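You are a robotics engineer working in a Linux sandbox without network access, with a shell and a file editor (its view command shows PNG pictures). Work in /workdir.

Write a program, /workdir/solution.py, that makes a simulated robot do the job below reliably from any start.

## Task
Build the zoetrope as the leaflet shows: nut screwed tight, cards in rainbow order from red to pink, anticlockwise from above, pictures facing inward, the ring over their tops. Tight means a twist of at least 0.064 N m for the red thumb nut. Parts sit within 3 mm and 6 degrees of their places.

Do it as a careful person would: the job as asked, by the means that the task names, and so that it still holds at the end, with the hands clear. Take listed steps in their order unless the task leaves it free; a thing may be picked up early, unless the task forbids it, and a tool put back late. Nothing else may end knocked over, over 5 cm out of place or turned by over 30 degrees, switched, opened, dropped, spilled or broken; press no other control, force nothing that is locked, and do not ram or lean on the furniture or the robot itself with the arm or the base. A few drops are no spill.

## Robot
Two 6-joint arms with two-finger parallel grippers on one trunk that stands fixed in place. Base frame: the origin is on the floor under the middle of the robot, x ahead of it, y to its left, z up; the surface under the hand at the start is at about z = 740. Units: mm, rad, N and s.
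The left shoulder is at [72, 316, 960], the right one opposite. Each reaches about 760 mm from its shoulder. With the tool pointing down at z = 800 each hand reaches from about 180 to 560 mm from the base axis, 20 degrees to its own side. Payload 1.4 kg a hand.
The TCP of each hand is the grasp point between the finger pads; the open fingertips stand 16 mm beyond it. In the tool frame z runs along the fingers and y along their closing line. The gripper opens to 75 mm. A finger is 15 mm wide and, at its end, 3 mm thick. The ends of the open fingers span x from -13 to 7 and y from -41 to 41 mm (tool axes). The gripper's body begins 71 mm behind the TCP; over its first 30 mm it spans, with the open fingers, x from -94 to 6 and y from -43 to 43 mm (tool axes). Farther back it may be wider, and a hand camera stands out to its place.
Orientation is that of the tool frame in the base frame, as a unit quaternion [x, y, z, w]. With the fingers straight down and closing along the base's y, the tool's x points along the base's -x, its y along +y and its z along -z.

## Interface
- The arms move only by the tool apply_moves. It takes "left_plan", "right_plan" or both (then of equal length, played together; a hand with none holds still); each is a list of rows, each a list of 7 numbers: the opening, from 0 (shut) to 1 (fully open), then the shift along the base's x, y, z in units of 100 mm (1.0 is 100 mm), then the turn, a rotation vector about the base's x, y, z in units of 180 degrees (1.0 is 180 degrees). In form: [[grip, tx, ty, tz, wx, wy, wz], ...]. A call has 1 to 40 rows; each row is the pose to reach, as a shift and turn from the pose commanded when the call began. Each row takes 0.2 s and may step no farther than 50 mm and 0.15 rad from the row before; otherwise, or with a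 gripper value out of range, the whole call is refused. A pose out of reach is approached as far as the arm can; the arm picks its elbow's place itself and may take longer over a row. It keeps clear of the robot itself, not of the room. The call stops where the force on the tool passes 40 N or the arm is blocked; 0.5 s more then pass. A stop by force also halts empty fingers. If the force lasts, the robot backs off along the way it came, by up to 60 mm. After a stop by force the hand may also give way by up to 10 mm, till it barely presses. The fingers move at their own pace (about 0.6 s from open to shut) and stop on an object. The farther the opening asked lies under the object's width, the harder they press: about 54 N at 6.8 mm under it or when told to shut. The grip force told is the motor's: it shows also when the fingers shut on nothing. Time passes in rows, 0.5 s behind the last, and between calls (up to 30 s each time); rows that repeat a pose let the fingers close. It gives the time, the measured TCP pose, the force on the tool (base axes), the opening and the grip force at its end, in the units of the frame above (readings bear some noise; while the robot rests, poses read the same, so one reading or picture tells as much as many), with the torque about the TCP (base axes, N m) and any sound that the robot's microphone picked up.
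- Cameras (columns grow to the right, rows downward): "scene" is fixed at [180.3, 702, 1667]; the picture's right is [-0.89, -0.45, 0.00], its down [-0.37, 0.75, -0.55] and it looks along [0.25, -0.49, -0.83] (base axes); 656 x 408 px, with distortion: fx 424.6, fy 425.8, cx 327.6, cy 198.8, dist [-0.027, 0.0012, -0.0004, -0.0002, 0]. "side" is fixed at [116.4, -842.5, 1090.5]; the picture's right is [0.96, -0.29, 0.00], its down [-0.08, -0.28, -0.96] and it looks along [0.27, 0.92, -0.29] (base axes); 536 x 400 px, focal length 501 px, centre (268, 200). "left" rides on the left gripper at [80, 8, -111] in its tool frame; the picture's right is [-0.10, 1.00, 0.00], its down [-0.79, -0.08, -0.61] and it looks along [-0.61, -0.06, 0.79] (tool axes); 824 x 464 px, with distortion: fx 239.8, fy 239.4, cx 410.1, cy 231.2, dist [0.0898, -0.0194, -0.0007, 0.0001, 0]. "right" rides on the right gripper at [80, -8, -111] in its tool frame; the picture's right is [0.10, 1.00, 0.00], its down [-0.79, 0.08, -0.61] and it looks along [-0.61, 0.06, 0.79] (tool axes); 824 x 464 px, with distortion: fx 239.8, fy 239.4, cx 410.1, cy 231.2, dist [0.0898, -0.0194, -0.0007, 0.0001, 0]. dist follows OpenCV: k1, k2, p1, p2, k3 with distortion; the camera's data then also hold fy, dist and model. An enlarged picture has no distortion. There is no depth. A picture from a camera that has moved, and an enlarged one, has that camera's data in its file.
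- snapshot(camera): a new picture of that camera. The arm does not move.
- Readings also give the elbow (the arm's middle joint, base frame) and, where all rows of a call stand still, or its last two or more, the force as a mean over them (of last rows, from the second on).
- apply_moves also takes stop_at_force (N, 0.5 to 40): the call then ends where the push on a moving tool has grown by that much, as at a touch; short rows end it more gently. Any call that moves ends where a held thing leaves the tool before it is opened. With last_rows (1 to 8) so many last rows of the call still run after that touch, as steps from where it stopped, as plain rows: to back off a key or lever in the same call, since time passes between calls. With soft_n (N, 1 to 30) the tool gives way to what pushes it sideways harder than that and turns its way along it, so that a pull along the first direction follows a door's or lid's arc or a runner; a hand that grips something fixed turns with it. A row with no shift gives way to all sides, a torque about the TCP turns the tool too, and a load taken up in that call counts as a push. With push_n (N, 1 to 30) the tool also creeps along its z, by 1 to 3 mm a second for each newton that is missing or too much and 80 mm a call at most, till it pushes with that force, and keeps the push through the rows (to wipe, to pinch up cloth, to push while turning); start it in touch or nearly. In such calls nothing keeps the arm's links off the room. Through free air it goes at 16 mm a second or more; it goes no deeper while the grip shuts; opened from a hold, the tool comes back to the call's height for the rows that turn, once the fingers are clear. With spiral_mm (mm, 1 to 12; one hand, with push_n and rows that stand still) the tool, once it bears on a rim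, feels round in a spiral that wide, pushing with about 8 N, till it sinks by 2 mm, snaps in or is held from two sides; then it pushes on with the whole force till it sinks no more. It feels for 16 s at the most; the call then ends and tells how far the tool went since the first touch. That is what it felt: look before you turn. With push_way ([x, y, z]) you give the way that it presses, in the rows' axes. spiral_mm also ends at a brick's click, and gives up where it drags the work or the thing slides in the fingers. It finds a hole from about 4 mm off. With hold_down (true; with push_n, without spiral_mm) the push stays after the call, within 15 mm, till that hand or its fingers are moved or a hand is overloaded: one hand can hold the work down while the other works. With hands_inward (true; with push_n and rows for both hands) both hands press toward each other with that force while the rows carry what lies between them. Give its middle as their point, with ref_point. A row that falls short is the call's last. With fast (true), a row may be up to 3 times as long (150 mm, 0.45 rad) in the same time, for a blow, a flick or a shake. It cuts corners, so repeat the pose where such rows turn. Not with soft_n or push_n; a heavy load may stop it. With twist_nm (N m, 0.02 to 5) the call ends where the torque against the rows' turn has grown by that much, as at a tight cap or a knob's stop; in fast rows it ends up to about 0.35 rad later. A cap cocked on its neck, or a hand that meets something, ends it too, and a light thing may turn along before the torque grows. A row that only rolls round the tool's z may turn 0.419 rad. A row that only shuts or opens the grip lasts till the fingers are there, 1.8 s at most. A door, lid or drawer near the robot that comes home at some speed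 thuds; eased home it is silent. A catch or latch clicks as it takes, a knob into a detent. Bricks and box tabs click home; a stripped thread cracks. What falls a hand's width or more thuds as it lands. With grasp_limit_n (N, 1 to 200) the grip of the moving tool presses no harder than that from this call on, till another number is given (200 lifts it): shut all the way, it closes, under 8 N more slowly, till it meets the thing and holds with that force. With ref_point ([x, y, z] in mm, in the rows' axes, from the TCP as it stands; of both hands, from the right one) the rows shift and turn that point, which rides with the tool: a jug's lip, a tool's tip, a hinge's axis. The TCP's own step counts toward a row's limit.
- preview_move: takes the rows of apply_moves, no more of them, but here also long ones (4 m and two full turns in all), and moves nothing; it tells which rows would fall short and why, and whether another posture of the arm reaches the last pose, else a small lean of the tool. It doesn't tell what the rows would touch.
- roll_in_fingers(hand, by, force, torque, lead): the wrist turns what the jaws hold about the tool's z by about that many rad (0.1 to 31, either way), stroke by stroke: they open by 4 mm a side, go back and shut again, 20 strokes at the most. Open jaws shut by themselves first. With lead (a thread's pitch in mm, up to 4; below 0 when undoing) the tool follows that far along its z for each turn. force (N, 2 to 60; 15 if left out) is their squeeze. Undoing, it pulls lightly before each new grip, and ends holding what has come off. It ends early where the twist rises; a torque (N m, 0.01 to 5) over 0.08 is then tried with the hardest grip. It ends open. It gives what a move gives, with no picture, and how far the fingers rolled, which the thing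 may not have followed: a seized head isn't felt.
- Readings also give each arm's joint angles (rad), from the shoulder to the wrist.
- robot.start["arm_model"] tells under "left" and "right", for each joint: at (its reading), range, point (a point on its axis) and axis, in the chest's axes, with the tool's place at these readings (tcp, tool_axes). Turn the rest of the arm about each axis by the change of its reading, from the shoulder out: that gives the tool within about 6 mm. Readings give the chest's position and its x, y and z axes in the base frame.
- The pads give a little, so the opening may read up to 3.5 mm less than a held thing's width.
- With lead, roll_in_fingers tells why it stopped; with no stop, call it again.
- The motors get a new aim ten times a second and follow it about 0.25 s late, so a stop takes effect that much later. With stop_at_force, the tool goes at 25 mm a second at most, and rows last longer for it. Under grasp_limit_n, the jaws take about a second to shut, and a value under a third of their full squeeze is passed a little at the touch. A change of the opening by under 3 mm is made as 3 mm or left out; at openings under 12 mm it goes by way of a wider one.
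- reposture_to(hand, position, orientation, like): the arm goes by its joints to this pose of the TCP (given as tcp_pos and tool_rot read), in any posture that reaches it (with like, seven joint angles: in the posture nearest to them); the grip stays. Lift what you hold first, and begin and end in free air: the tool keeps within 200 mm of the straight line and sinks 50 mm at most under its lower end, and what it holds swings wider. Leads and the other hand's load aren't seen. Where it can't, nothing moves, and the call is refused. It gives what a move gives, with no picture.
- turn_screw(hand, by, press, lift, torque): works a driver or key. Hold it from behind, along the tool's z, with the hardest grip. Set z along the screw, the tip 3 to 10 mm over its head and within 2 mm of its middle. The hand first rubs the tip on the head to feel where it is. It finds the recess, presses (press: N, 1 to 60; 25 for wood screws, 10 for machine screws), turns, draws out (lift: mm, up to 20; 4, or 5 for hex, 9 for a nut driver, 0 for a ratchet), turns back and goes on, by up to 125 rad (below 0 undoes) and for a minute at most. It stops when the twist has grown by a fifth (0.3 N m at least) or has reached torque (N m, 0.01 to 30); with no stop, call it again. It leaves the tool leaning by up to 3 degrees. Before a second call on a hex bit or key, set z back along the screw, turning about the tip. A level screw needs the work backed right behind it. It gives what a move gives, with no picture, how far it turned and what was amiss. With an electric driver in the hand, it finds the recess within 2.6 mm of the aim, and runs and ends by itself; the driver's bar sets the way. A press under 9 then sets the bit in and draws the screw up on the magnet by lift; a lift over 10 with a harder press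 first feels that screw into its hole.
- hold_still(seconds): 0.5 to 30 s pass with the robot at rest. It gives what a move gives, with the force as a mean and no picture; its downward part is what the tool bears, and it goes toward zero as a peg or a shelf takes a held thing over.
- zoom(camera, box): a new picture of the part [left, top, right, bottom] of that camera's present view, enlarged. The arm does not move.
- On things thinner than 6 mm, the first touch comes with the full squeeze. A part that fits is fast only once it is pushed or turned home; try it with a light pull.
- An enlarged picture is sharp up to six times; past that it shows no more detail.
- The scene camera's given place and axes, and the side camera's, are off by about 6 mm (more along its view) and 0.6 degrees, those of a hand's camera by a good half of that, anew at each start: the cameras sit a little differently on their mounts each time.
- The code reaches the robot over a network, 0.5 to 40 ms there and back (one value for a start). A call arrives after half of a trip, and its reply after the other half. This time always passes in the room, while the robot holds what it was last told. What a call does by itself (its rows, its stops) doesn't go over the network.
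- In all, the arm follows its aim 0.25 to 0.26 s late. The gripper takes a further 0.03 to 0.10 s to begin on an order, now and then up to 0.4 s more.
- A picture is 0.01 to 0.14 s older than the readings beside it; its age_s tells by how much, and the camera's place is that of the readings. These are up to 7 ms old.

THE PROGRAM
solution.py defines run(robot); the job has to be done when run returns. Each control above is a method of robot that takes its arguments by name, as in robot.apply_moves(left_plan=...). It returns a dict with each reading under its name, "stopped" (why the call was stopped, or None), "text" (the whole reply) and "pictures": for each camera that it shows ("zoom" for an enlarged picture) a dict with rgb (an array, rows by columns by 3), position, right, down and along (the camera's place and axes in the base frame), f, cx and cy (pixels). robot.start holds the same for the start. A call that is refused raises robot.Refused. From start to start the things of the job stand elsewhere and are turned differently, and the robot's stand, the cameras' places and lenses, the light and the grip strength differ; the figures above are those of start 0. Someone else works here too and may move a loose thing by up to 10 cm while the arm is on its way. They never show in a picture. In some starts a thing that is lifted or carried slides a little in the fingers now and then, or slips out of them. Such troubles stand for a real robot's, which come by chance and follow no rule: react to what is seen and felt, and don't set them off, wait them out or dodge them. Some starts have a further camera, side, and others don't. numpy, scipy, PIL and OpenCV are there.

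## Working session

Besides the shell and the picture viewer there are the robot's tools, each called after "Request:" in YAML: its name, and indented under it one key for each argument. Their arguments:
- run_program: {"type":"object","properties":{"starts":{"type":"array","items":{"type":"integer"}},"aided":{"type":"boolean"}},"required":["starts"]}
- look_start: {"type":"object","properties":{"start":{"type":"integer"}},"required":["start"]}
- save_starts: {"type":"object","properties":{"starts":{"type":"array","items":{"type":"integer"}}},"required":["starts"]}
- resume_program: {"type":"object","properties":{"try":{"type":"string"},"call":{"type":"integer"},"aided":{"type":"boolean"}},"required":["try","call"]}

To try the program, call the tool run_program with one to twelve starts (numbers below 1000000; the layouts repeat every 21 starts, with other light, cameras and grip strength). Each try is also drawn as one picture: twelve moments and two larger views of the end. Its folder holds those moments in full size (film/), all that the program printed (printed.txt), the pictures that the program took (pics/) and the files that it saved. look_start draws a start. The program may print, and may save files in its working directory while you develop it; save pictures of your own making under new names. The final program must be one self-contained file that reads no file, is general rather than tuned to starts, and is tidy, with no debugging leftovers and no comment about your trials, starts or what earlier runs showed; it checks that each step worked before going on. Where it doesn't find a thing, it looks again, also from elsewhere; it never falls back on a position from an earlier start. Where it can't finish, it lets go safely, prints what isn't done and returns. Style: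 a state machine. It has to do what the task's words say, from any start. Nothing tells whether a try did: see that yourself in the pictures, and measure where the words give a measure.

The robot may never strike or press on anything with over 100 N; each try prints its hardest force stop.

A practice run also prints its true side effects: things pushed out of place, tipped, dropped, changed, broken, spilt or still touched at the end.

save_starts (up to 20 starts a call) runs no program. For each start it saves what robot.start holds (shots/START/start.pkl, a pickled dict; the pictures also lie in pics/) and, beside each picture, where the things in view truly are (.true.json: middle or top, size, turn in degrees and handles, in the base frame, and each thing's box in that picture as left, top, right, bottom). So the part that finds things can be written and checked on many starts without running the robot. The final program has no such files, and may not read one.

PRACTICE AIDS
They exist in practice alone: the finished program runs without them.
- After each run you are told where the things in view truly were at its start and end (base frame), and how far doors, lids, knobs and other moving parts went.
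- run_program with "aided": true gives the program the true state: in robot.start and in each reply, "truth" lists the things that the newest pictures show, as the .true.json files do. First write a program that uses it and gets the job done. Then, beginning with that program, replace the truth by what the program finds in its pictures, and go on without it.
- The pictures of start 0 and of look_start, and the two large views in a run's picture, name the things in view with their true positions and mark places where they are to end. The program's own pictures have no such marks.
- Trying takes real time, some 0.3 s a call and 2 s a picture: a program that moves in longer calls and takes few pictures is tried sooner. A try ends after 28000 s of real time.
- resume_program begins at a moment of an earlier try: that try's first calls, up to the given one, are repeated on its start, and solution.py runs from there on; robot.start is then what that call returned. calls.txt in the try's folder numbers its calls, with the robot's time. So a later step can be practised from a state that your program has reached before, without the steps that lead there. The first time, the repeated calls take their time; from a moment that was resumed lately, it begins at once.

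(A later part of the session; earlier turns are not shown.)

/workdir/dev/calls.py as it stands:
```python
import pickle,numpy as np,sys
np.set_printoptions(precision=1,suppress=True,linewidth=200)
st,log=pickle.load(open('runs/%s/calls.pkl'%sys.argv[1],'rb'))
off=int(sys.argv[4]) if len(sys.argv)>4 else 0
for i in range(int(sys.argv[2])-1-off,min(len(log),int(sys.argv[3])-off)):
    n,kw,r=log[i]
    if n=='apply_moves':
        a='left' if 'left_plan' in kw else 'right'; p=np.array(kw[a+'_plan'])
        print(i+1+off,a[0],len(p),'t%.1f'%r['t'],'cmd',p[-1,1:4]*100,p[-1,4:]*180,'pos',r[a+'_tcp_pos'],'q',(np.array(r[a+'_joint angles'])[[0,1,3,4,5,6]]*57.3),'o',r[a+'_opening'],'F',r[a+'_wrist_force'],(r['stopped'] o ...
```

```bash
cd /workdir; python3 dev/calls.py 042_start44 466 487 | cut -c1-200; python3 dev/calls.py 042_start59 725 775 | cut -c1-200; sed -n '/pick(right ring/,/\[757\]/p' runs/042_start59/trace.txt | cut -c1-150
```

```text
466 l 1 t615.5 cmd [0. 0. 0.] [0. 0. 0.] pos [376.6, 93.9, 875.2] q [28.9 31.6 87.9 57.3 88.4 31.3] o 17.0 F [-2.7, 0.8, -2.0] 
467 l 6 t617.2 cmd [-0.3  0.2 36. ] [ 0.1 -0.4  0.4] pos [376.8, 93.9, 910.1] q [28.9 30.  82.2 64.6 88.4 31.2] o 17.0 F [1.2, -1.2, -1.6] 
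470 l 21 t622.4 cmd [195.8 329.7  25.1] [  3.4 -12.7  92.6] pos [614.7, 434.8, 943.9] q [-15.   62.6  19.4  76.5 100.   79.2] o 17.0 F [-15.6, -3.5, -8.5] 
471 l 4 t623.4 cmd [0. 0. 0.] [0. 0. 0.] pos [611.7, 434.6, 921.6] q [-15.1  63.5  22.   75.5  99.8  79. ] o 17.0 F [-9.1, -2.7, -5.8] stopped in row 2 (left hand): the force on the tool passed i
472 l 8 t625.8 cmd [-38.5 -11.3 -53.6] [-2.7 10.1 -0.1] pos [569.8, 421.3, 867.1] q [-14.9  59.9  39.6  72.9 100.1  79.1] o 17.0 F [7.4, 1.9, 1.6] 
473 l 4 t627.1 cmd [0. 0. 0.] [0. 0. 0.] pos [568.8, 421.3, 865.5] q [-14.9  59.7  40.4  72.6 100.1  79.1] o 17.0 F [6.0, 0.9, 1.1] 
474 l 4 t628.4 cmd [0. 0. 0.] [0. 0. 0.] pos [568.8, 421.2, 865.5] q [-14.9  59.6  40.4  72.6 100.1  79.1] o 17.0 F [5.8, 1.1, 0.0] 
475 l 4 t629.7 cmd [4.4 2.1 2.5] [ 0.1 -1.1  0.1] pos [575.6, 423.4, 869.2] q [-15.   60.2  38.7  72.3  99.9  79.1] o 30.0 F [-6.7, -1.8, -1.3] 
478 l 2 t630.9 cmd [-6.  -0.9 -1.8] [-0.1  0.3  0.2] pos [567.3, 422.5, 864.7] q [-15.1  57.6  44.6  69.6  99.9  79.1] o 30.0 F [7.7, 2.1, 0.8] 
481 l 1 t632.3 cmd [1.5 0.5 3.4] [ 0.1 -0.3 -0.1] pos [571.3, 423.6, 870.9] q [-15.2  58.2  42.   70.8  99.7  79.1] o 22.2 F [-5.9, -1.9, -0.6] 
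482 l 7 t634.2 cmd [ -0.8   7.6 -38.7] [ 0.2  0.4 -0.1] pos [568.6, 431.9, 831.9] q [-16.1  59.   49.3  63.2  99.7  78.3] o 22.2 F [-5.4, -1.6, 0.1] 
483 l 1 t634.9 cmd [ 1.9 -0.7  0.3] [ 0.2 -0.1 -0.4] pos [571.0, 431.0, 832.6] q [-15.8  59.2  48.8  63.1 100.   78.2] o 22.2 F [-6.4, -2.3, -0.3] 
484 l 1 t635.9 cmd [ 1.2  0.4 -0.3] [-0.2  0.2  0. ] pos [573.3, 431.5, 832.1] q [-15.9  60.7  46.   64.7  99.8  78.3] o 22.2 F [-8.6, -3.2, 0.3] 
485 l 1 t638.2 cmd [0. 0. 0.] [0. 0. 0.] pos [572.3, 431.1, 831.6] q [-15.9  60.5  46.6  64.5  99.9  78.1] o 2.6 F [0.9, 0.0, 0.5] 
486 l 1 t638.9 cmd [0. 0. 0.] [0. 0. 0.] pos [572.2, 431.3, 831.6] q [-15.9  60.5  46.6  64.5  99.9  78.1] o 2.2 F [0.7, -0.7, -0.8] 
487 l 9 t641.2 cmd [-1.6 -0.1 25.7] [ 0.1 -0.4  0.1] pos [572.1, 431.4, 855.9] q [-15.9  59.6  42.9  68.7  99.7  78.1] o 2.2 F [-3.2, -0.4, -2.2] 
726 r 2 t928.2 cmd [ 4.7 -0.9  4.6] [-0.1 -0.6 -0. ] pos [536.5, -371.3, 789.7] q [-7.8 62.8 51.8 60.  90.  -7.6] o 39.6 F [1.7, -0.4, -0.1] 
727 r 6 t929.9 cmd [ -1.1   1.6 -31.8] [0.  0.5 0.1] pos [536.1, -370.7, 759.3] q [-7.7 65.8 53.1 56.2 90.1 -7.9] o 39.6 F [0.5, -0.2, 0.4] 
728 r 1 t930.7 cmd [-0.7  1.  -1.4] [-0.1 -0.1 -0.2] pos [535.3, -369.8, 757.7] q [-7.6 65.8 53.4 56.  90.1 -7.6] o 39.6 F [-6.1, 0.6, 1.3] 
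729 r 1 t931.6 cmd [0. 0. 0.] [0. 0. 0.] pos [536.2, -370.0, 757.7] q [-7.5 65.6 53.8 55.5 90.6 -7.4] o 21.4 F [-5.4, 0.9, -0.3] 
730 r 9 t934.0 cmd [-0.8 -0.  25.4] [0.4 0.1 0. ] pos [533.9, -369.7, 780.0] q [-7.5 63.2 53.4 58.5 90.4 -7.4] o 21.4 F [-0.7, 1.1, -1.9] 
732 r 29 t940.6 cmd [-148.4  424.1  140.6] [ 5.   1.3 -9.3] pos [396.8, 66.0, 922.1] q [43.3 56.2 34.5 80.3 89.9 52.8] o 21.4 F [2.7, 2.9, -0.6] 
733 r 4 t942.0 cmd [0. 0. 0.] [0. 0. 0.] pos [396.8, 66.0, 922.1] q [43.3 56.2 34.5 80.3 89.9 52.8] o 21.4 F [2.9, 2.2, -2.9] 
734 r 4 t943.3 cmd [0. 0. 0.] [0. 0. 0.] pos [396.8, 66.0, 922.1] q [43.3 56.2 34.5 80.3 89.9 52.8] o 21.4 F [2.1, 1.9, -1.2] 
737 r 3 t944.7 cmd [-12.2  -6.7 -13.1] [-2.6  2.6 -0.3] pos [386.4, 60.0, 909.9] q [43.7 56.2 37.3 80.9 90.1 53.4] o 21.4 F [5.6, 4.3, -1.3] 
738 r 1 t945.5 cmd [-1.8 -0.7 -0.9] [-0.2  0.2 -0.1] pos [380.4, 55.1, 908.0] q [43.8 55.4 39.4 81.3 90.1 53.4] o 21.4 F [4.4, 3.6, -0.2] 
739 r 1 t946.3 cmd [4.2 4.2 1. ] [ 1.  -0.9 -0.1] pos [383.4, 57.8, 909.2] q [43.8 55.7 38.4 81.1 90.2 53.7] o 21.4 F [6.2, 5.4, -1.1] 
742 r 1 t947.1 cmd [ 1.   1.4 -0.2] [ 0.4 -0.3  0.2] pos [385.9, 60.4, 909.2] q [43.8 56.2 37.6 80.9 90.2 53.7] o 21.4 F [-5.0, -5.6, -3.0] 
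743 r 1 t947.9 cmd [-1.5 -1.2 -0.2] [0.1 0.2 0.3] pos [379.3, 53.7, 908.2] q [43.7 55.  40.  81.1 89.9 53.3] o 21.4 F [4.9, 4.1, 0.6] 
744 r 2 t948.8 cmd [5.1 5.5 0.8] [ 1.  -1.3 -0.1] pos [382.8, 60.0, 910.4] q [44.  55.6 38.3 80.9 90.1 53.4] o 21.4 F [-6.8, -6.8, -2.6] 
747 r 1 t949.7 cmd [ 2.  -0.5 -1.9] [ 0.2 -0.  -0.2] pos [383.0, 56.4, 907.7] q [43.6 55.1 39.9 80.2 90.1 53.4] o 21.4 F [7.7, 7.7, 0.4] 
748 r 1 t950.6 cmd [1.8 3.1 0.8] [ 0.4 -0.4  0. ] pos [386.2, 60.1, 908.0] q [43.7 56.1 38.  80.5 90.1 53.5] o 21.4 F [7.9, 7.9, 0.3] 
749 r 1 t951.3 cmd [-1.4 -0.6  0.5] [-0.1  0.1  0. ] pos [382.7, 59.0, 907.6] q [43.9 55.6 39.  80.4 90.1 53.6] o 21.4 F [-0.9, 0.1, -0.7] 
752 r 1 t952.2 cmd [3.6 0.9 1.2] [ 0.2 -0.3  0. ] pos [391.8, 64.5, 910.3] q [43.6 57.  35.8 80.3 90.1 53.4] o 21.4 F [-7.4, -5.2, -4.4] 
753 r 2 t953.1 cmd [-5.4 -4.5 -1.5] [-1.2  1.2  0. ] pos [387.0, 60.6, 907.1] q [43.7 56.6 37.2 80.7 90.1 53.4] o 21.4 F [-4.1, -4.0, -2.5] 
754 r 1 t953.8 cmd [-0.7 -0.7  1.7] [-0.1  0.1  0. ] pos [390.6, 64.4, 910.3] q [43.7 56.9 35.8 80.6 90.1 53.4] o 21.4 F [5.6, 6.1, -0.6] 
757 r 2 t955.0 cmd [-4.4 -6.3 -2.1] [-1.   1.  -0.1] pos [386.2, 57.7, 908.4] q [43.5 56.1 37.9 80.9 90.  53.4] o 21.4 F [-8.0, -6.5, -3.9] 
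758 r 6 t956.7 cmd [  0.1   0.3 -10. ] [ 0. -0. -0.] pos [379.8, 53.7, 902.2] q [43.5 55.  41.5 80.  89.6 53.4] o 21.4 F [4.4, 3.8, 6.6] 
759 r 2 t957.6 cmd [-0.  -0.1  2.5] [-0.  0. -0.] pos [379.7, 53.2, 902.4] q [43.5 55.  41.4 80.1 89.6 53.4] o 21.4 F [-4.5, -4.7, 0.1] 
762 r 3 t959.0 cmd [-0.1 -0.4 12.4] [-0.  0. -0.] pos [389.2, 63.4, 912.9] q [43.6 56.4 36.3 80.6 89.6 53.4] o 21.4 F [-9.4, -8.2, -5.1] 
765 r 2 t960.1 cmd [-5.1 -4.2 -4.8] [-1.9  1.   0.1] pos [387.8, 60.3, 906.5] q [43.7 56.8 36.9 80.9 90.4 53.4] o 21.4 F [3.4, 2.5, -2.8] 
766 r 1 t960.8 cmd [-3.7 -1.1  1.6] [-0.5  0.8 -0.1] pos [389.7, 63.5, 908.8] q [43.8 57.  36.  80.7 90.3 53.4] o 21.4 F [-8.1, -7.2, -5.5] 
767 r 2 t962.0 cmd [-5.6 -4.3 -0.7] [-1.3  1.3 -0.1] pos [381.8, 58.7, 905.6] q [44.  56.3 38.1 81.2 90.3 53.8] o 21.4 F [5.4, 4.9, -2.3] 
770 r 1 t962.8 cmd [0. 0. 0.] [0. 0. 0.] pos [381.9, 58.4, 905.1] q [43.9 56.3 38.2 81.3 90.3 53.8] o 21.4 F [1.8, 0.7, -2.3] 
771 r 3 t964.0 cmd [14.4  9.6  3.8] [ 3.7 -3.1  0. ] pos [390.5, 62.2, 913.2] q [43.5 56.3 36.3 80.7 90.1 53.2] o 21.4 F [-9.3, -7.8, -3.7] 
772 r 7 t965.9 cmd [-24.8   9.1   9.5] [  0.2   2.4 -19.6] pos [352.2, 56.5, 922.0] q [45.  48.3 49.6 81.4 88.8 74.4] o 21.4 F [3.4, 3.8, 0.4] 
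773 r 4 t967.2 cmd [0. 0. 0.] [0. 0. 0.] pos [352.2, 56.5, 922.0] q [45.  48.3 49.6 81.4 88.8 74.4] o 21.4 F [3.6, 3.5, 0.3] 
774 r 4 t968.6 cmd [0. 0. 0.] [0. 0. 0.] pos [352.2, 56.5, 922.0] q [45.  48.3 49.6 81.4 88.8 74.4] o 21.4 F [3.5, 3.6, 0.2] 
 [718 t=914] pick(right ring tilt0 lean0)
   [725] fit look ring step [ 3.39 -1.15  1.64] [-0.31 -0.19  0.  ] share 0.96 at [ 526.36 -315.01  741.64]
   [731] fit look_at_load ring step [ 1.22  0.16 -0.06] [-0.07 -0.18  0.  ] share 0.99 at [ 524.83 -314.73  764.34]
 [734 t=943] hover(-0.2, 144.9, [0. 0.])
   [735] fit look_at_load ring step [-0.02  0.04  0.11] [0.09 0.   0.  ] share 0.99 at [420.57 106.32 900.77]
   [736] fit look nut step [1.54 1.78 0.68] [0.02 0.04 0.  ] share 0.85 at [407.98  99.08 845.18]
   [740] fit look_at_load ring step [0.01 0.02 0.01] [-0.02  0.03  0.  ] share 0.97 at [406.82  97.1  885.22]
   [741] fit look nut step [-0.1   0.13  0.67] [ 0.11 -0.    0.  ] share 0.64 at [407.75  99.   845.17]
   [745] fit look_at_load ring step [-0.02  0.02  0.02] [ 0.01 -0.01  0.  ] share 0.99 at [405.72  99.59 887.16]
   [746] fit look nut step [ 0.46 -0.45  0.2 ] [0.05 0.02 0.  ] share 0.72 at [408.18  99.3  844.7 ]
   [750] fit look_at_load ring step [0.   0.01 0.01] [0.04 0.   0.  ] share 0.97 at [405.88  98.48 883.81]
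   [751] fit look nut step [ 1.16 -1.38  0.49] [-0.02  0.    0.  ] share 0.69 at [409.83  99.74 844.99]
   [755] fit look_at_load ring step [-0.    0.01  0.02] [ 0.02 -0.07  0.  ] share 0.93 at [414.28 103.88 887.84]
   [756] fit look nut step [-1.74 -0.44 -0.06] [ 0.01  0.01 -0.  ] share 0.72 at [409.49  97.96 844.44]
  [757] hover -> None lag [-0.76 -2.22  0.53]
```

```bash
cd /workdir && wc -l src/*.py && ls runs | tail -20
```

```text
   127 src/00_head.py
   338 src/10_arm.py
   258 src/20_picture.py
   151 src/25_shapes.py
   199 src/30_chart.py
   137 src/40_calibration.py
   268 src/50_bench.py
   280 src/55_hands.py
   235 src/58_workshop.py
   567 src/60_job.py
  2560 total
039_start0
039_start11
039_start17
039_start3
039_start4
039_start7
040_start0
040_start11
040_start17
040_start3
040_start4
040_start7
041_start23
041_start25
041_start32
041_start38
042_start29
042_start44
042_start53
042_start59
```

```bash
cd /workdir && cat src/00_head.py src/10_arm.py
```

```text
"""Builds the zoetrope of the leaflet with two soft arms and their hand cameras.

The program surveys the table, calibrates both arms on what it sees, and then runs a
state machine through the leaflet's steps. Every pick and every fit is aimed by a
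close look and checked afterwards. Units are mm, rad and N, in the base frame.
"""
import collections
import contextlib
import functools
import itertools
import math

import cv2
import numpy as np
from scipy.optimize import linear_sum_assignment
from scipy.spatial import ConvexHull

DEG = math.pi / 180
TABLE = 740.0
UP = np.array([0.0, 0.0, 1.0])


class Trouble(Exception):
    """A step did not work out."""


# ---------------------------------------------------------------- rigid motions

def turn(vector):
    """Rotation matrix of a rotation vector."""
    return cv2.Rodrigues(np.array(vector, float))[0]


def turn_vector(matrix):
    """Rotation vector of a rotation matrix."""
    axis = np.array([matrix[2, 1] - matrix[1, 2], matrix[0, 2] - matrix[2, 0],
                     matrix[1, 0] - matrix[0, 1]]) / 2
    sine, cosine = np.linalg.norm(axis), (np.trace(matrix) - 1) / 2
    if sine < 1e-4 and cosine < 0:
        return cv2.Rodrigues(np.array(matrix))[0].ravel()
    return axis * (math.atan2(sine, cosine) / sine) if sine > 1e-12 else axis


def frame(position=(0, 0, 0), rotation=None):
    """4 x 4 pose from a position and a rotation matrix."""
    pose = np.eye(4)
    pose[:3, 3] = position
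    if rotation is not None:
        pose[:3, :3] = rotation
    return pose


def upright(x, y, z=TABLE, yaw=0.0):
    return frame((x, y, z), turn((0, 0, yaw)))


def inverse(pose):
    return np.linalg.inv(pose)


def carry(pose, points):
    """Points given in a frame, as seen from outside it."""
    return np.asarray(points, float) @ pose[:3, :3].T + pose[:3, 3]


def shifted(pose, shift):
    return frame(shift) @ pose


def raised(pose, height):
    return shifted(pose, height * UP)


def tipped(point, angle):
    """A turn about the line along x through a point."""
    return frame(point, turn((angle, 0, 0))) @ frame(-np.asarray(point))


def nudge(step):
    """Pose of a small motion given as shift and rotation vector."""
    return frame(step[:3], turn(step[3:6]))


def into_frame(pose):
    """Matrix that turns a small motion of a frame into one of a frame at `pose` within it."""
    rotation, skew = pose[:3, :3].T, np.cross(np.eye(3), pose[:3, 3])
    return np.block([[rotation, -rotation @ skew], [np.zeros((3, 3)), rotation]])


def difference(start, end):
    """Shift and rotation vector from one pose to another, in the outer axes."""
    return np.r_[end[:3, 3] - start[:3, 3], turn_vector(end[:3, :3] @ start[:3, :3].T)]


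def blend(start, end, share):
    step = difference(start, end) * share
    return frame(start[:3, 3] + step[:3], turn(step[3:]) @ start[:3, :3])


def heading(vector):
    return math.atan2(vector[1], vector[0])


def wrap(angle, period=2 * math.pi):
    return (angle + period / 2) % period - period / 2


def apart(a, b):
    """Level distance between two points."""
    return math.hypot(a[0] - b[0], a[1] - b[1])


def lean(pose):
    """Angle between a frame's z and the vertical."""
    return math.acos(min(1.0, pose[2, 2]))


def level(pose, z=None):
    """The upright pose nearest to another."""
    return upright(*pose[:2, 3], pose[2, 3] if z is None else z, heading(pose[:3, 0]))


def tool_axes(facing, tilt=0.0, roll=0.0):
    """Fingers down with the camera looking along `facing`, tips tilted that way, then rolled."""
    return turn((0, 0, facing)) @ turn((0, -tilt, 0)) @ turn((0, 0, roll)) @ np.diag([-1.0, 1, -1])


# ---------------------------------------------------------------- the hand's shape

TIP = 16.0
PAD_X = -1.0
FULL_OPENING = 75.0


class Hull:
    """A convex solid that tells how far points are outside it."""

    def __init__(self, corners):
        self.corners = np.array(corners, float)
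        self.planes = np.unique(ConvexHull(self.corners).equations.round(4), axis=0)

    def distance(self, points):
        return (points @ self.planes[:, :-1].T + self.planes[:, -1]).max(-1)

    def hides(self, eye, points, margin):
        """Which points are behind the solid, grown by a margin, for an eye outside it."""
        start, end = (p @ self.planes[:, :-1].T + self.planes[:, -1] - margin for p in (eye, points))
        crossing = start / (start - end + 1e-9)
        enters = np.where(start > 0, np.where(end < 0, crossing, 1), 0).max(-1)
        return enters < np.where((start <= 0) & (end > 0), crossing, 1).min(-1)


def box_corners(*spans):
    return np.array(list(itertools.product(*spans)), float)


def finger_corners(opening):
    """Corner sets of the tips and roots of both fingers, in the tool frame."""
    sections = [(TIP, -7.1, 2.9), (-11.2, -30.0, 7.8), (-58.0, -70.0, 28.0)]
    levels = [box_corners((back, 5.5), (opening / 2, opening / 2 + thick), (z,))
              for z, back, thick in sections]
    return [np.vstack(levels[i:i + 2]) * (1, side, 1) for side in (-1, 1) for i in (0, 1)]


def body_corners(opening):
    wide = max(45.0, opening / 2 + 30)
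    return box_corners((-94, 7), (-wide, wide), (-101, -57))


@functools.lru_cache(maxsize=None)
def hand_solids(opening):
    """The hand as convex solids: fingers, body, wrist, camera and its bar."""
    rest = [box_corners((-90, 0), (-45, 45), (-260, -100)),
            box_corners((62, 108), (-24, 24), (-140, -96)),
            box_corners((0, 70), (-14, 14), (-130, -108))]
    return [Hull(c) for c in finger_corners(opening) + [body_corners(opening)] + rest]


# ---------------------------------------------------------------- one arm

JOINTS = [0, 1, 3, 4, 5, 6]
LEAST_ELBOW = 0.35
# Spread of the calibration terms: joint zeros, mount shift and turn, sag, camera turn, tool shift.
FAULT_SPREAD = np.r_[[2 * DEG] * 6, [8.0] * 3, [1 * DEG] * 3, [0.5 * DEG] * 3,
                     [0.35 * DEG] * 3, [1.0] * 3]
USUAL_SAG = np.array([0.2, 0.6, 0.5]) * DEG
JOINT_STIFFNESS = np.array([400, 400, 400, 10, 10, 10]) * 1000.0


def quaternion_matrix(quaternion):
    x, y, z, w = np.array(quaternion, float) / np.linalg.norm(quaternion)
    skew = np.array([[0, -z, y], [z, 0, -x], [-y, x, 0]])
    return np.eye(3) + 2 * w * skew + 2 * skew @ skew


def nearest_rotation(matrix):
    u, _, vt = np.linalg.svd(np.array(matrix, float))
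    return u @ vt


class Arm:
    """Kinematics, calibration, motion and camera of one arm.

    `chain` gives poses as the robot reads them, `tool` where the fingers truly are.
    """

    def __init__(self, robot, name):
        self.robot, self.name = robot, name
        model, chest = robot.start["arm_model"][name], np.array(robot.start["chest position"])
        self.zero = np.array(model["at"])[JOINTS]
        self.limits = np.array(model["range"])[JOINTS] + (0.03, -0.03)
        self.limits[2, 0] = LEAST_ELBOW
        self.pivots = np.array(model["point"])[JOINTS] + chest
        self.axes = np.array(model["axis"])[JOINTS]
        self.axes /= np.linalg.norm(self.axes, axis=1)[:, None]
        self.home = frame(model["tcp"] + chest, nearest_rotation(model["tool_axes"]).T)
        self.base = self.pivots[0]
        self.side = math.copysign(1, self.base[1])
        self.faults = np.zeros(len(FAULT_SPREAD))
        self.read(robot.start)
        self.aim, self.grip, self.unsure = self.joints.copy(), self.opening, False
        self.lens = Picture(robot.start["pictures"][name])
        self.mount = inverse(self.chain(self.joints)[0]) @ self.lens.read_pose
        self.camera_shift = np.zeros(3)
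        self.load, self.hold, self.way_out, self.parked = None, None, None, False
        self.table_tone = np.array([0.1, 0.24, 4.9])

    # -- kinematics

    def chain(self, joints):
        """Tool pose, joint axes and joint points of the ideal arm."""
        pose, axes, pivots = np.eye(4), [], []
        for axis, pivot, angle in zip(self.axes, self.pivots, joints - self.zero):
            axes.append(pose[:3, :3] @ axis)
            pivots.append(carry(pose, pivot))
            rotation = turn(axis * angle)
            pose = pose @ frame(pivot - rotation @ pivot, rotation)
        return pose @ self.home, np.array(axes), np.array(pivots)

    def tool(self, joints, faults=None):
        """True tool pose at these joint readings."""
        faults = self.faults if faults is None else faults
        pivots = self.chain(joints)[2]
        outward = pivots[1, :2] - self.base[:2]
        levers = (pivots[5, :2] - pivots[1:4, :2]) @ outward / np.linalg.norm(outward)
        bent = joints + faults[:6] + np.r_[0, (USUAL_SAG + faults[12:15]) * levers / 400, 0, 0]
        mounting = frame(self.base) @ nudge(faults[6:12]) @ frame(-self.base)
        return mounting @ self.chain(bent)[0] @ frame(faults[18:21])

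    def camera_in_tool(self, faults=None):
        faults = self.faults if faults is None else faults
        return frame(TIP * UP, turn(faults[15:18])) @ shifted(self.mount, self.camera_shift - TIP * UP)

    def solve(self, pose, seed=None, as_read=False):
        """Joint readings that bring the tool to a pose, or None where it is out of reach."""
        joints = self.first_guess(pose) if seed is None else seed.copy()
        weights = np.array([1, 1, 1, 200, 200, 200.0])
        low, high = (-np.inf, np.inf) if as_read else self.limits.T
        last = np.inf
        for count in range(30):
            ideal, axes, pivots = self.chain(joints)
            error = difference(ideal if as_read else self.tool(joints), pose) * weights
            size = np.linalg.norm(error)
            if size < 0.02:
                return joints
            if count > 5 and size > 0.9 * last:
                break
            last = size
            jacobian = np.vstack([np.cross(axes, ideal[:3, 3] - pivots).T, axes.T]) * weights[:, None]
            step = np.linalg.solve(jacobian.T @ jacobian + 9 * np.eye(6), jacobian.T @ error)
            joints = np.clip(joints + step * min(1, 0.5 / np.abs(step).max()), low, high)
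        return joints if as_read else None

    def first_guess(self, pose):
        wrist = carry(pose, (-44, 0, -200))
        joints = np.array([heading(wrist - self.base) * self.axes[0, 2], 0.6, 1.3, 1.0, math.pi / 2, 0])
        ideal, axes, _ = self.chain(joints)
        rest = ideal[:3, :3].T @ pose[:3, :3]
        roll = math.atan2(rest[1, 0] - rest[0, 1], rest[0, 0] + rest[1, 1])
        joints[5] = np.clip(roll * np.sign(axes[5] @ ideal[:3, 2]), -2, 2)
        return joints

    def bearing(self, point):
        return heading(np.asarray(point)[:2] - self.base[:2])

    def distance(self, point):
        return apart(point, self.base)

    def polar(self, bearing, radius, z, tilt=0.0, roll=0.0, swivel=0.0):
        """A tool pose given round the arm's base; `swivel` turns the tilted tool about the vertical."""
        position = (self.base[0] + radius * math.cos(bearing), self.base[1] + radius * math.sin(bearing), z)
        return frame(position, tool_axes(bearing + swivel, tilt, roll))

    # -- readings

    def read(self, reply):
        name = self.name
        pose = frame(reply[name + "_tcp_pos"], quaternion_matrix(reply[name + "_tool_rot"]))
        self.joints = self.solve(pose, np.array(reply[name + "_joint angles"])[JOINTS], as_read=True)
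        self.opening = reply[name + "_opening"]

    @property
    def pose(self):
        return self.tool(self.joints)

    @property
    def aimed(self):
        return self.tool(self.aim)

    # -- motion

    def play(self, path, grip=None, **options):
        """Runs through joint readings, one a row. Tells whether a twist that was asked for stopped it."""
        self.grip = self.grip if grip is None else grip
        for first in range(0, len(path), 40):
            part, origin = path[first:first + 40], self.chain(self.aim)[0]
            steps = [difference(origin, self.chain(joints)[0]) for joints in part]
            rows = [[min(1.0, self.grip / FULL_OPENING), *(s[:3] / 100), *(s[3:] / math.pi)] for s in steps]
            try:
                reply = self.robot.apply_moves(**{self.name + "_plan": np.array(rows).tolist()}, **options)
            except self.robot.Refused as refusal:
                raise Trouble(f"a move of the {self.name} arm was refused: {refusal}") from None
            self.read(reply)
            self.aim = (self.joints if reply["stopped"] else part[-1]).copy()
            if reply["stopped"] and "twist_nm" in options and "torque" in reply["stopped"]:
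                return True
            if reply["stopped"]:
                self.unsure = True
                raise Trouble(f"the {self.name} arm was stopped: {reply['stopped']}")
        return False

    def paced(self, start, along, count):
        """At least `count` rows along a path from share 0 to 1, eased at both ends."""
        count = max(1, math.ceil(count))
        while True:
            times = np.arange(1, count + 1) / count
            path = [along(t - 0.3 * math.sin(2 * math.pi * t) / (2 * math.pi)) for t in times]
            poses = [self.chain(joints)[0] for joints in [start] + path]
            steps = np.array([difference(a, b) for a, b in zip(poses, poses[1:])])
            if np.linalg.norm(steps[:, :3], axis=1).max() < 48 and np.linalg.norm(steps[:, 3:], axis=1).max() < 0.145:
                return path
            if count > 200:
                raise Trouble(f"the {self.name} arm has no smooth way")
            count = math.ceil(count * 1.2)

    def following(self, poses, seed=None):
        """Joint readings for tool poses that lie close to each other."""
        path = [self.aim if seed is None else seed]
        for pose in poses:
            path.append(self.solve(pose, path[-1]))
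            if path[-1] is None:
                raise Trouble(f"the {self.name} arm cannot reach along its way")
        return path[1:]

    def line(self, goal, pace):
        """Rows of a straight move from the aimed pose; `pace` is in mm a row."""
        start, step = self.aimed, difference(self.aimed, goal)
        count = 1.3 * max(np.linalg.norm(step[:3]) / pace, np.linalg.norm(step[3:]) / min(0.12, pace / 100))
        return self.paced(self.aim, lambda share: self.following([blend(start, goal, share)])[0], count)

    def move(self, goal, pace=12.0, grip=None):
        self.play(self.line(goal, pace), grip)

    def move_by(self, shift, pace=8.0, grip=None):
        self.move(shifted(self.aimed, shift), pace, grip)

    def back_out(self, pace=8.0):
        """Leaves the work by the way that was noted for it."""
        self.move(self.tool(self.within_reach(self.way_out, self.aim)), pace)

    def steer(self, goal, pace=8.0):
        """Moves so that the tool itself, which trails its aim, comes to a pose."""
        step, aimed = difference(self.pose, goal), self.aimed
        self.move(frame(aimed[:3, 3] + step[:3], turn(step[3:]) @ aimed[:3, :3]), pace)

    def settle(self, goal, within=0.8):
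        for _ in range(3):
            step = difference(self.pose, goal)
            if np.linalg.norm(step[:3]) < within and np.linalg.norm(step[3:]) < within * DEG:
                return
            self.steer(goal)

    def swivel(self, axis, in_tool, start, end, pace, grip=None, **options):
        """Turns about the z of a frame, which lies at `in_tool` in the tool; `pace` is in rad a row."""
        angles = np.linspace(start, end, math.ceil(abs(end - start) / pace) + 1)
        poses = [axis @ upright(0, 0, 0, angle) @ inverse(in_tool) for angle in angles]
        approach = self.line(poses[0], 8.0)
        return self.play(approach + self.following(poses[1:], approach[-1]), grip, **options)

    def pressing(self, joints, force):
        """The aim at which the soft joints, held at these readings, press the fingertips on with a force."""
        pose, axes, pivots = self.chain(joints)
        return joints + np.cross(axes, carry(pose, TIP * UP) - pivots) @ force / JOINT_STIFFNESS

    @property
    def astray(self):
        """How far the tool is from its aim."""
        return math.dist(self.pose[:3, 3], self.aimed[:3, 3])

    @property
    def held_up(self):
        """How far the tool stands above its aim."""
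        return self.pose[2, 3] - self.aimed[2, 3]

    def within_reach(self, pose, seed=None):
        """Joint readings for a pose, tilted outward and then drawn toward the base as far as the reach demands."""
        inward = np.r_[self.base[:2] - pose[:2, 3], 0] / self.distance(pose[:3, 3])
        for tilt, pull in [(tilt, 0) for tilt in range(0, 21, 3)] + [(21, pull) for pull in range(0, 260, 15)]:
            rotation = turn(np.cross(UP, inward) * tilt * DEG) @ pose[:3, :3]
            joints = self.solve(frame(pose[:3, 3] + pull * inward, rotation), seed)
            if joints is not None:
                return joints
        return self.aim if seed is None else seed

    def above(self, joints, height):
        pose = self.tool(joints)
        return self.within_reach(raised(pose, height - pose[2, 3]), joints) if height > pose[2, 3] else joints

    def through(self, stations, pace=38.0):
        """Rows from the aimed joint readings by way of others."""
        path = [self.aim]
        for station in stations:
            start = path[-1]
            step = difference(self.chain(start)[0], self.chain(station)[0])
            count = 1.3 * max(np.linalg.norm(step[:3]) / pace, np.linalg.norm(step[3:]) / 0.14,
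                              abs(station[2] - start[2]) / 0.1)
            if count > 0.01:
                path += self.paced(start, lambda share: start + share * (station - start), count + 1)
        return path[1:]

    def go_through(self, stations, grip=None):
        """Moves through free air by way of joint readings and comes to rest, where an unsure aim shows again."""
        self.play(self.through(stations) + stations[-1:] * 2, grip)
        for _ in range(2):
            if self.unsure or self.astray > 6:
                self.play([self.aim] * 4)
        if self.unsure or self.astray > 12:
            self.aim, self.unsure = self.joints.copy(), self.load is not None

    def set_grip(self, opening, **options):
        self.play([self.aim], opening, **options)

    # -- camera

    def snapshot(self):
        return self.placed(self.robot.snapshot(camera=self.name)["pictures"][self.name])

    def close_up(self, points):
        """An enlarged picture that holds these points."""
        seen = carry(inverse(self.pose @ self.camera_in_tool()), points)
        pixels = self.lens.pixels(seen)
        size = np.array([self.lens.width, self.lens.height], float)
        half = size / 2 * np.clip((np.ptp(pixels, axis=0) / size).max(), 1 / 6, 0.8)
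        middle = np.clip((pixels.min(0) + pixels.max(0)) / 2, half, size - half)
        box = [int(v) for v in np.r_[middle - half, middle + half].round()]
        return self.placed(self.robot.zoom(camera=self.name, box=box)["pictures"]["zoom"])

    def placed(self, data):
        picture = Picture(data)
        picture.arm, picture.opening = self, self.opening
        picture.joints = self.solve(picture.read_pose @ inverse(self.mount), self.joints, as_read=True)
        picture.locate()
        return picture
```

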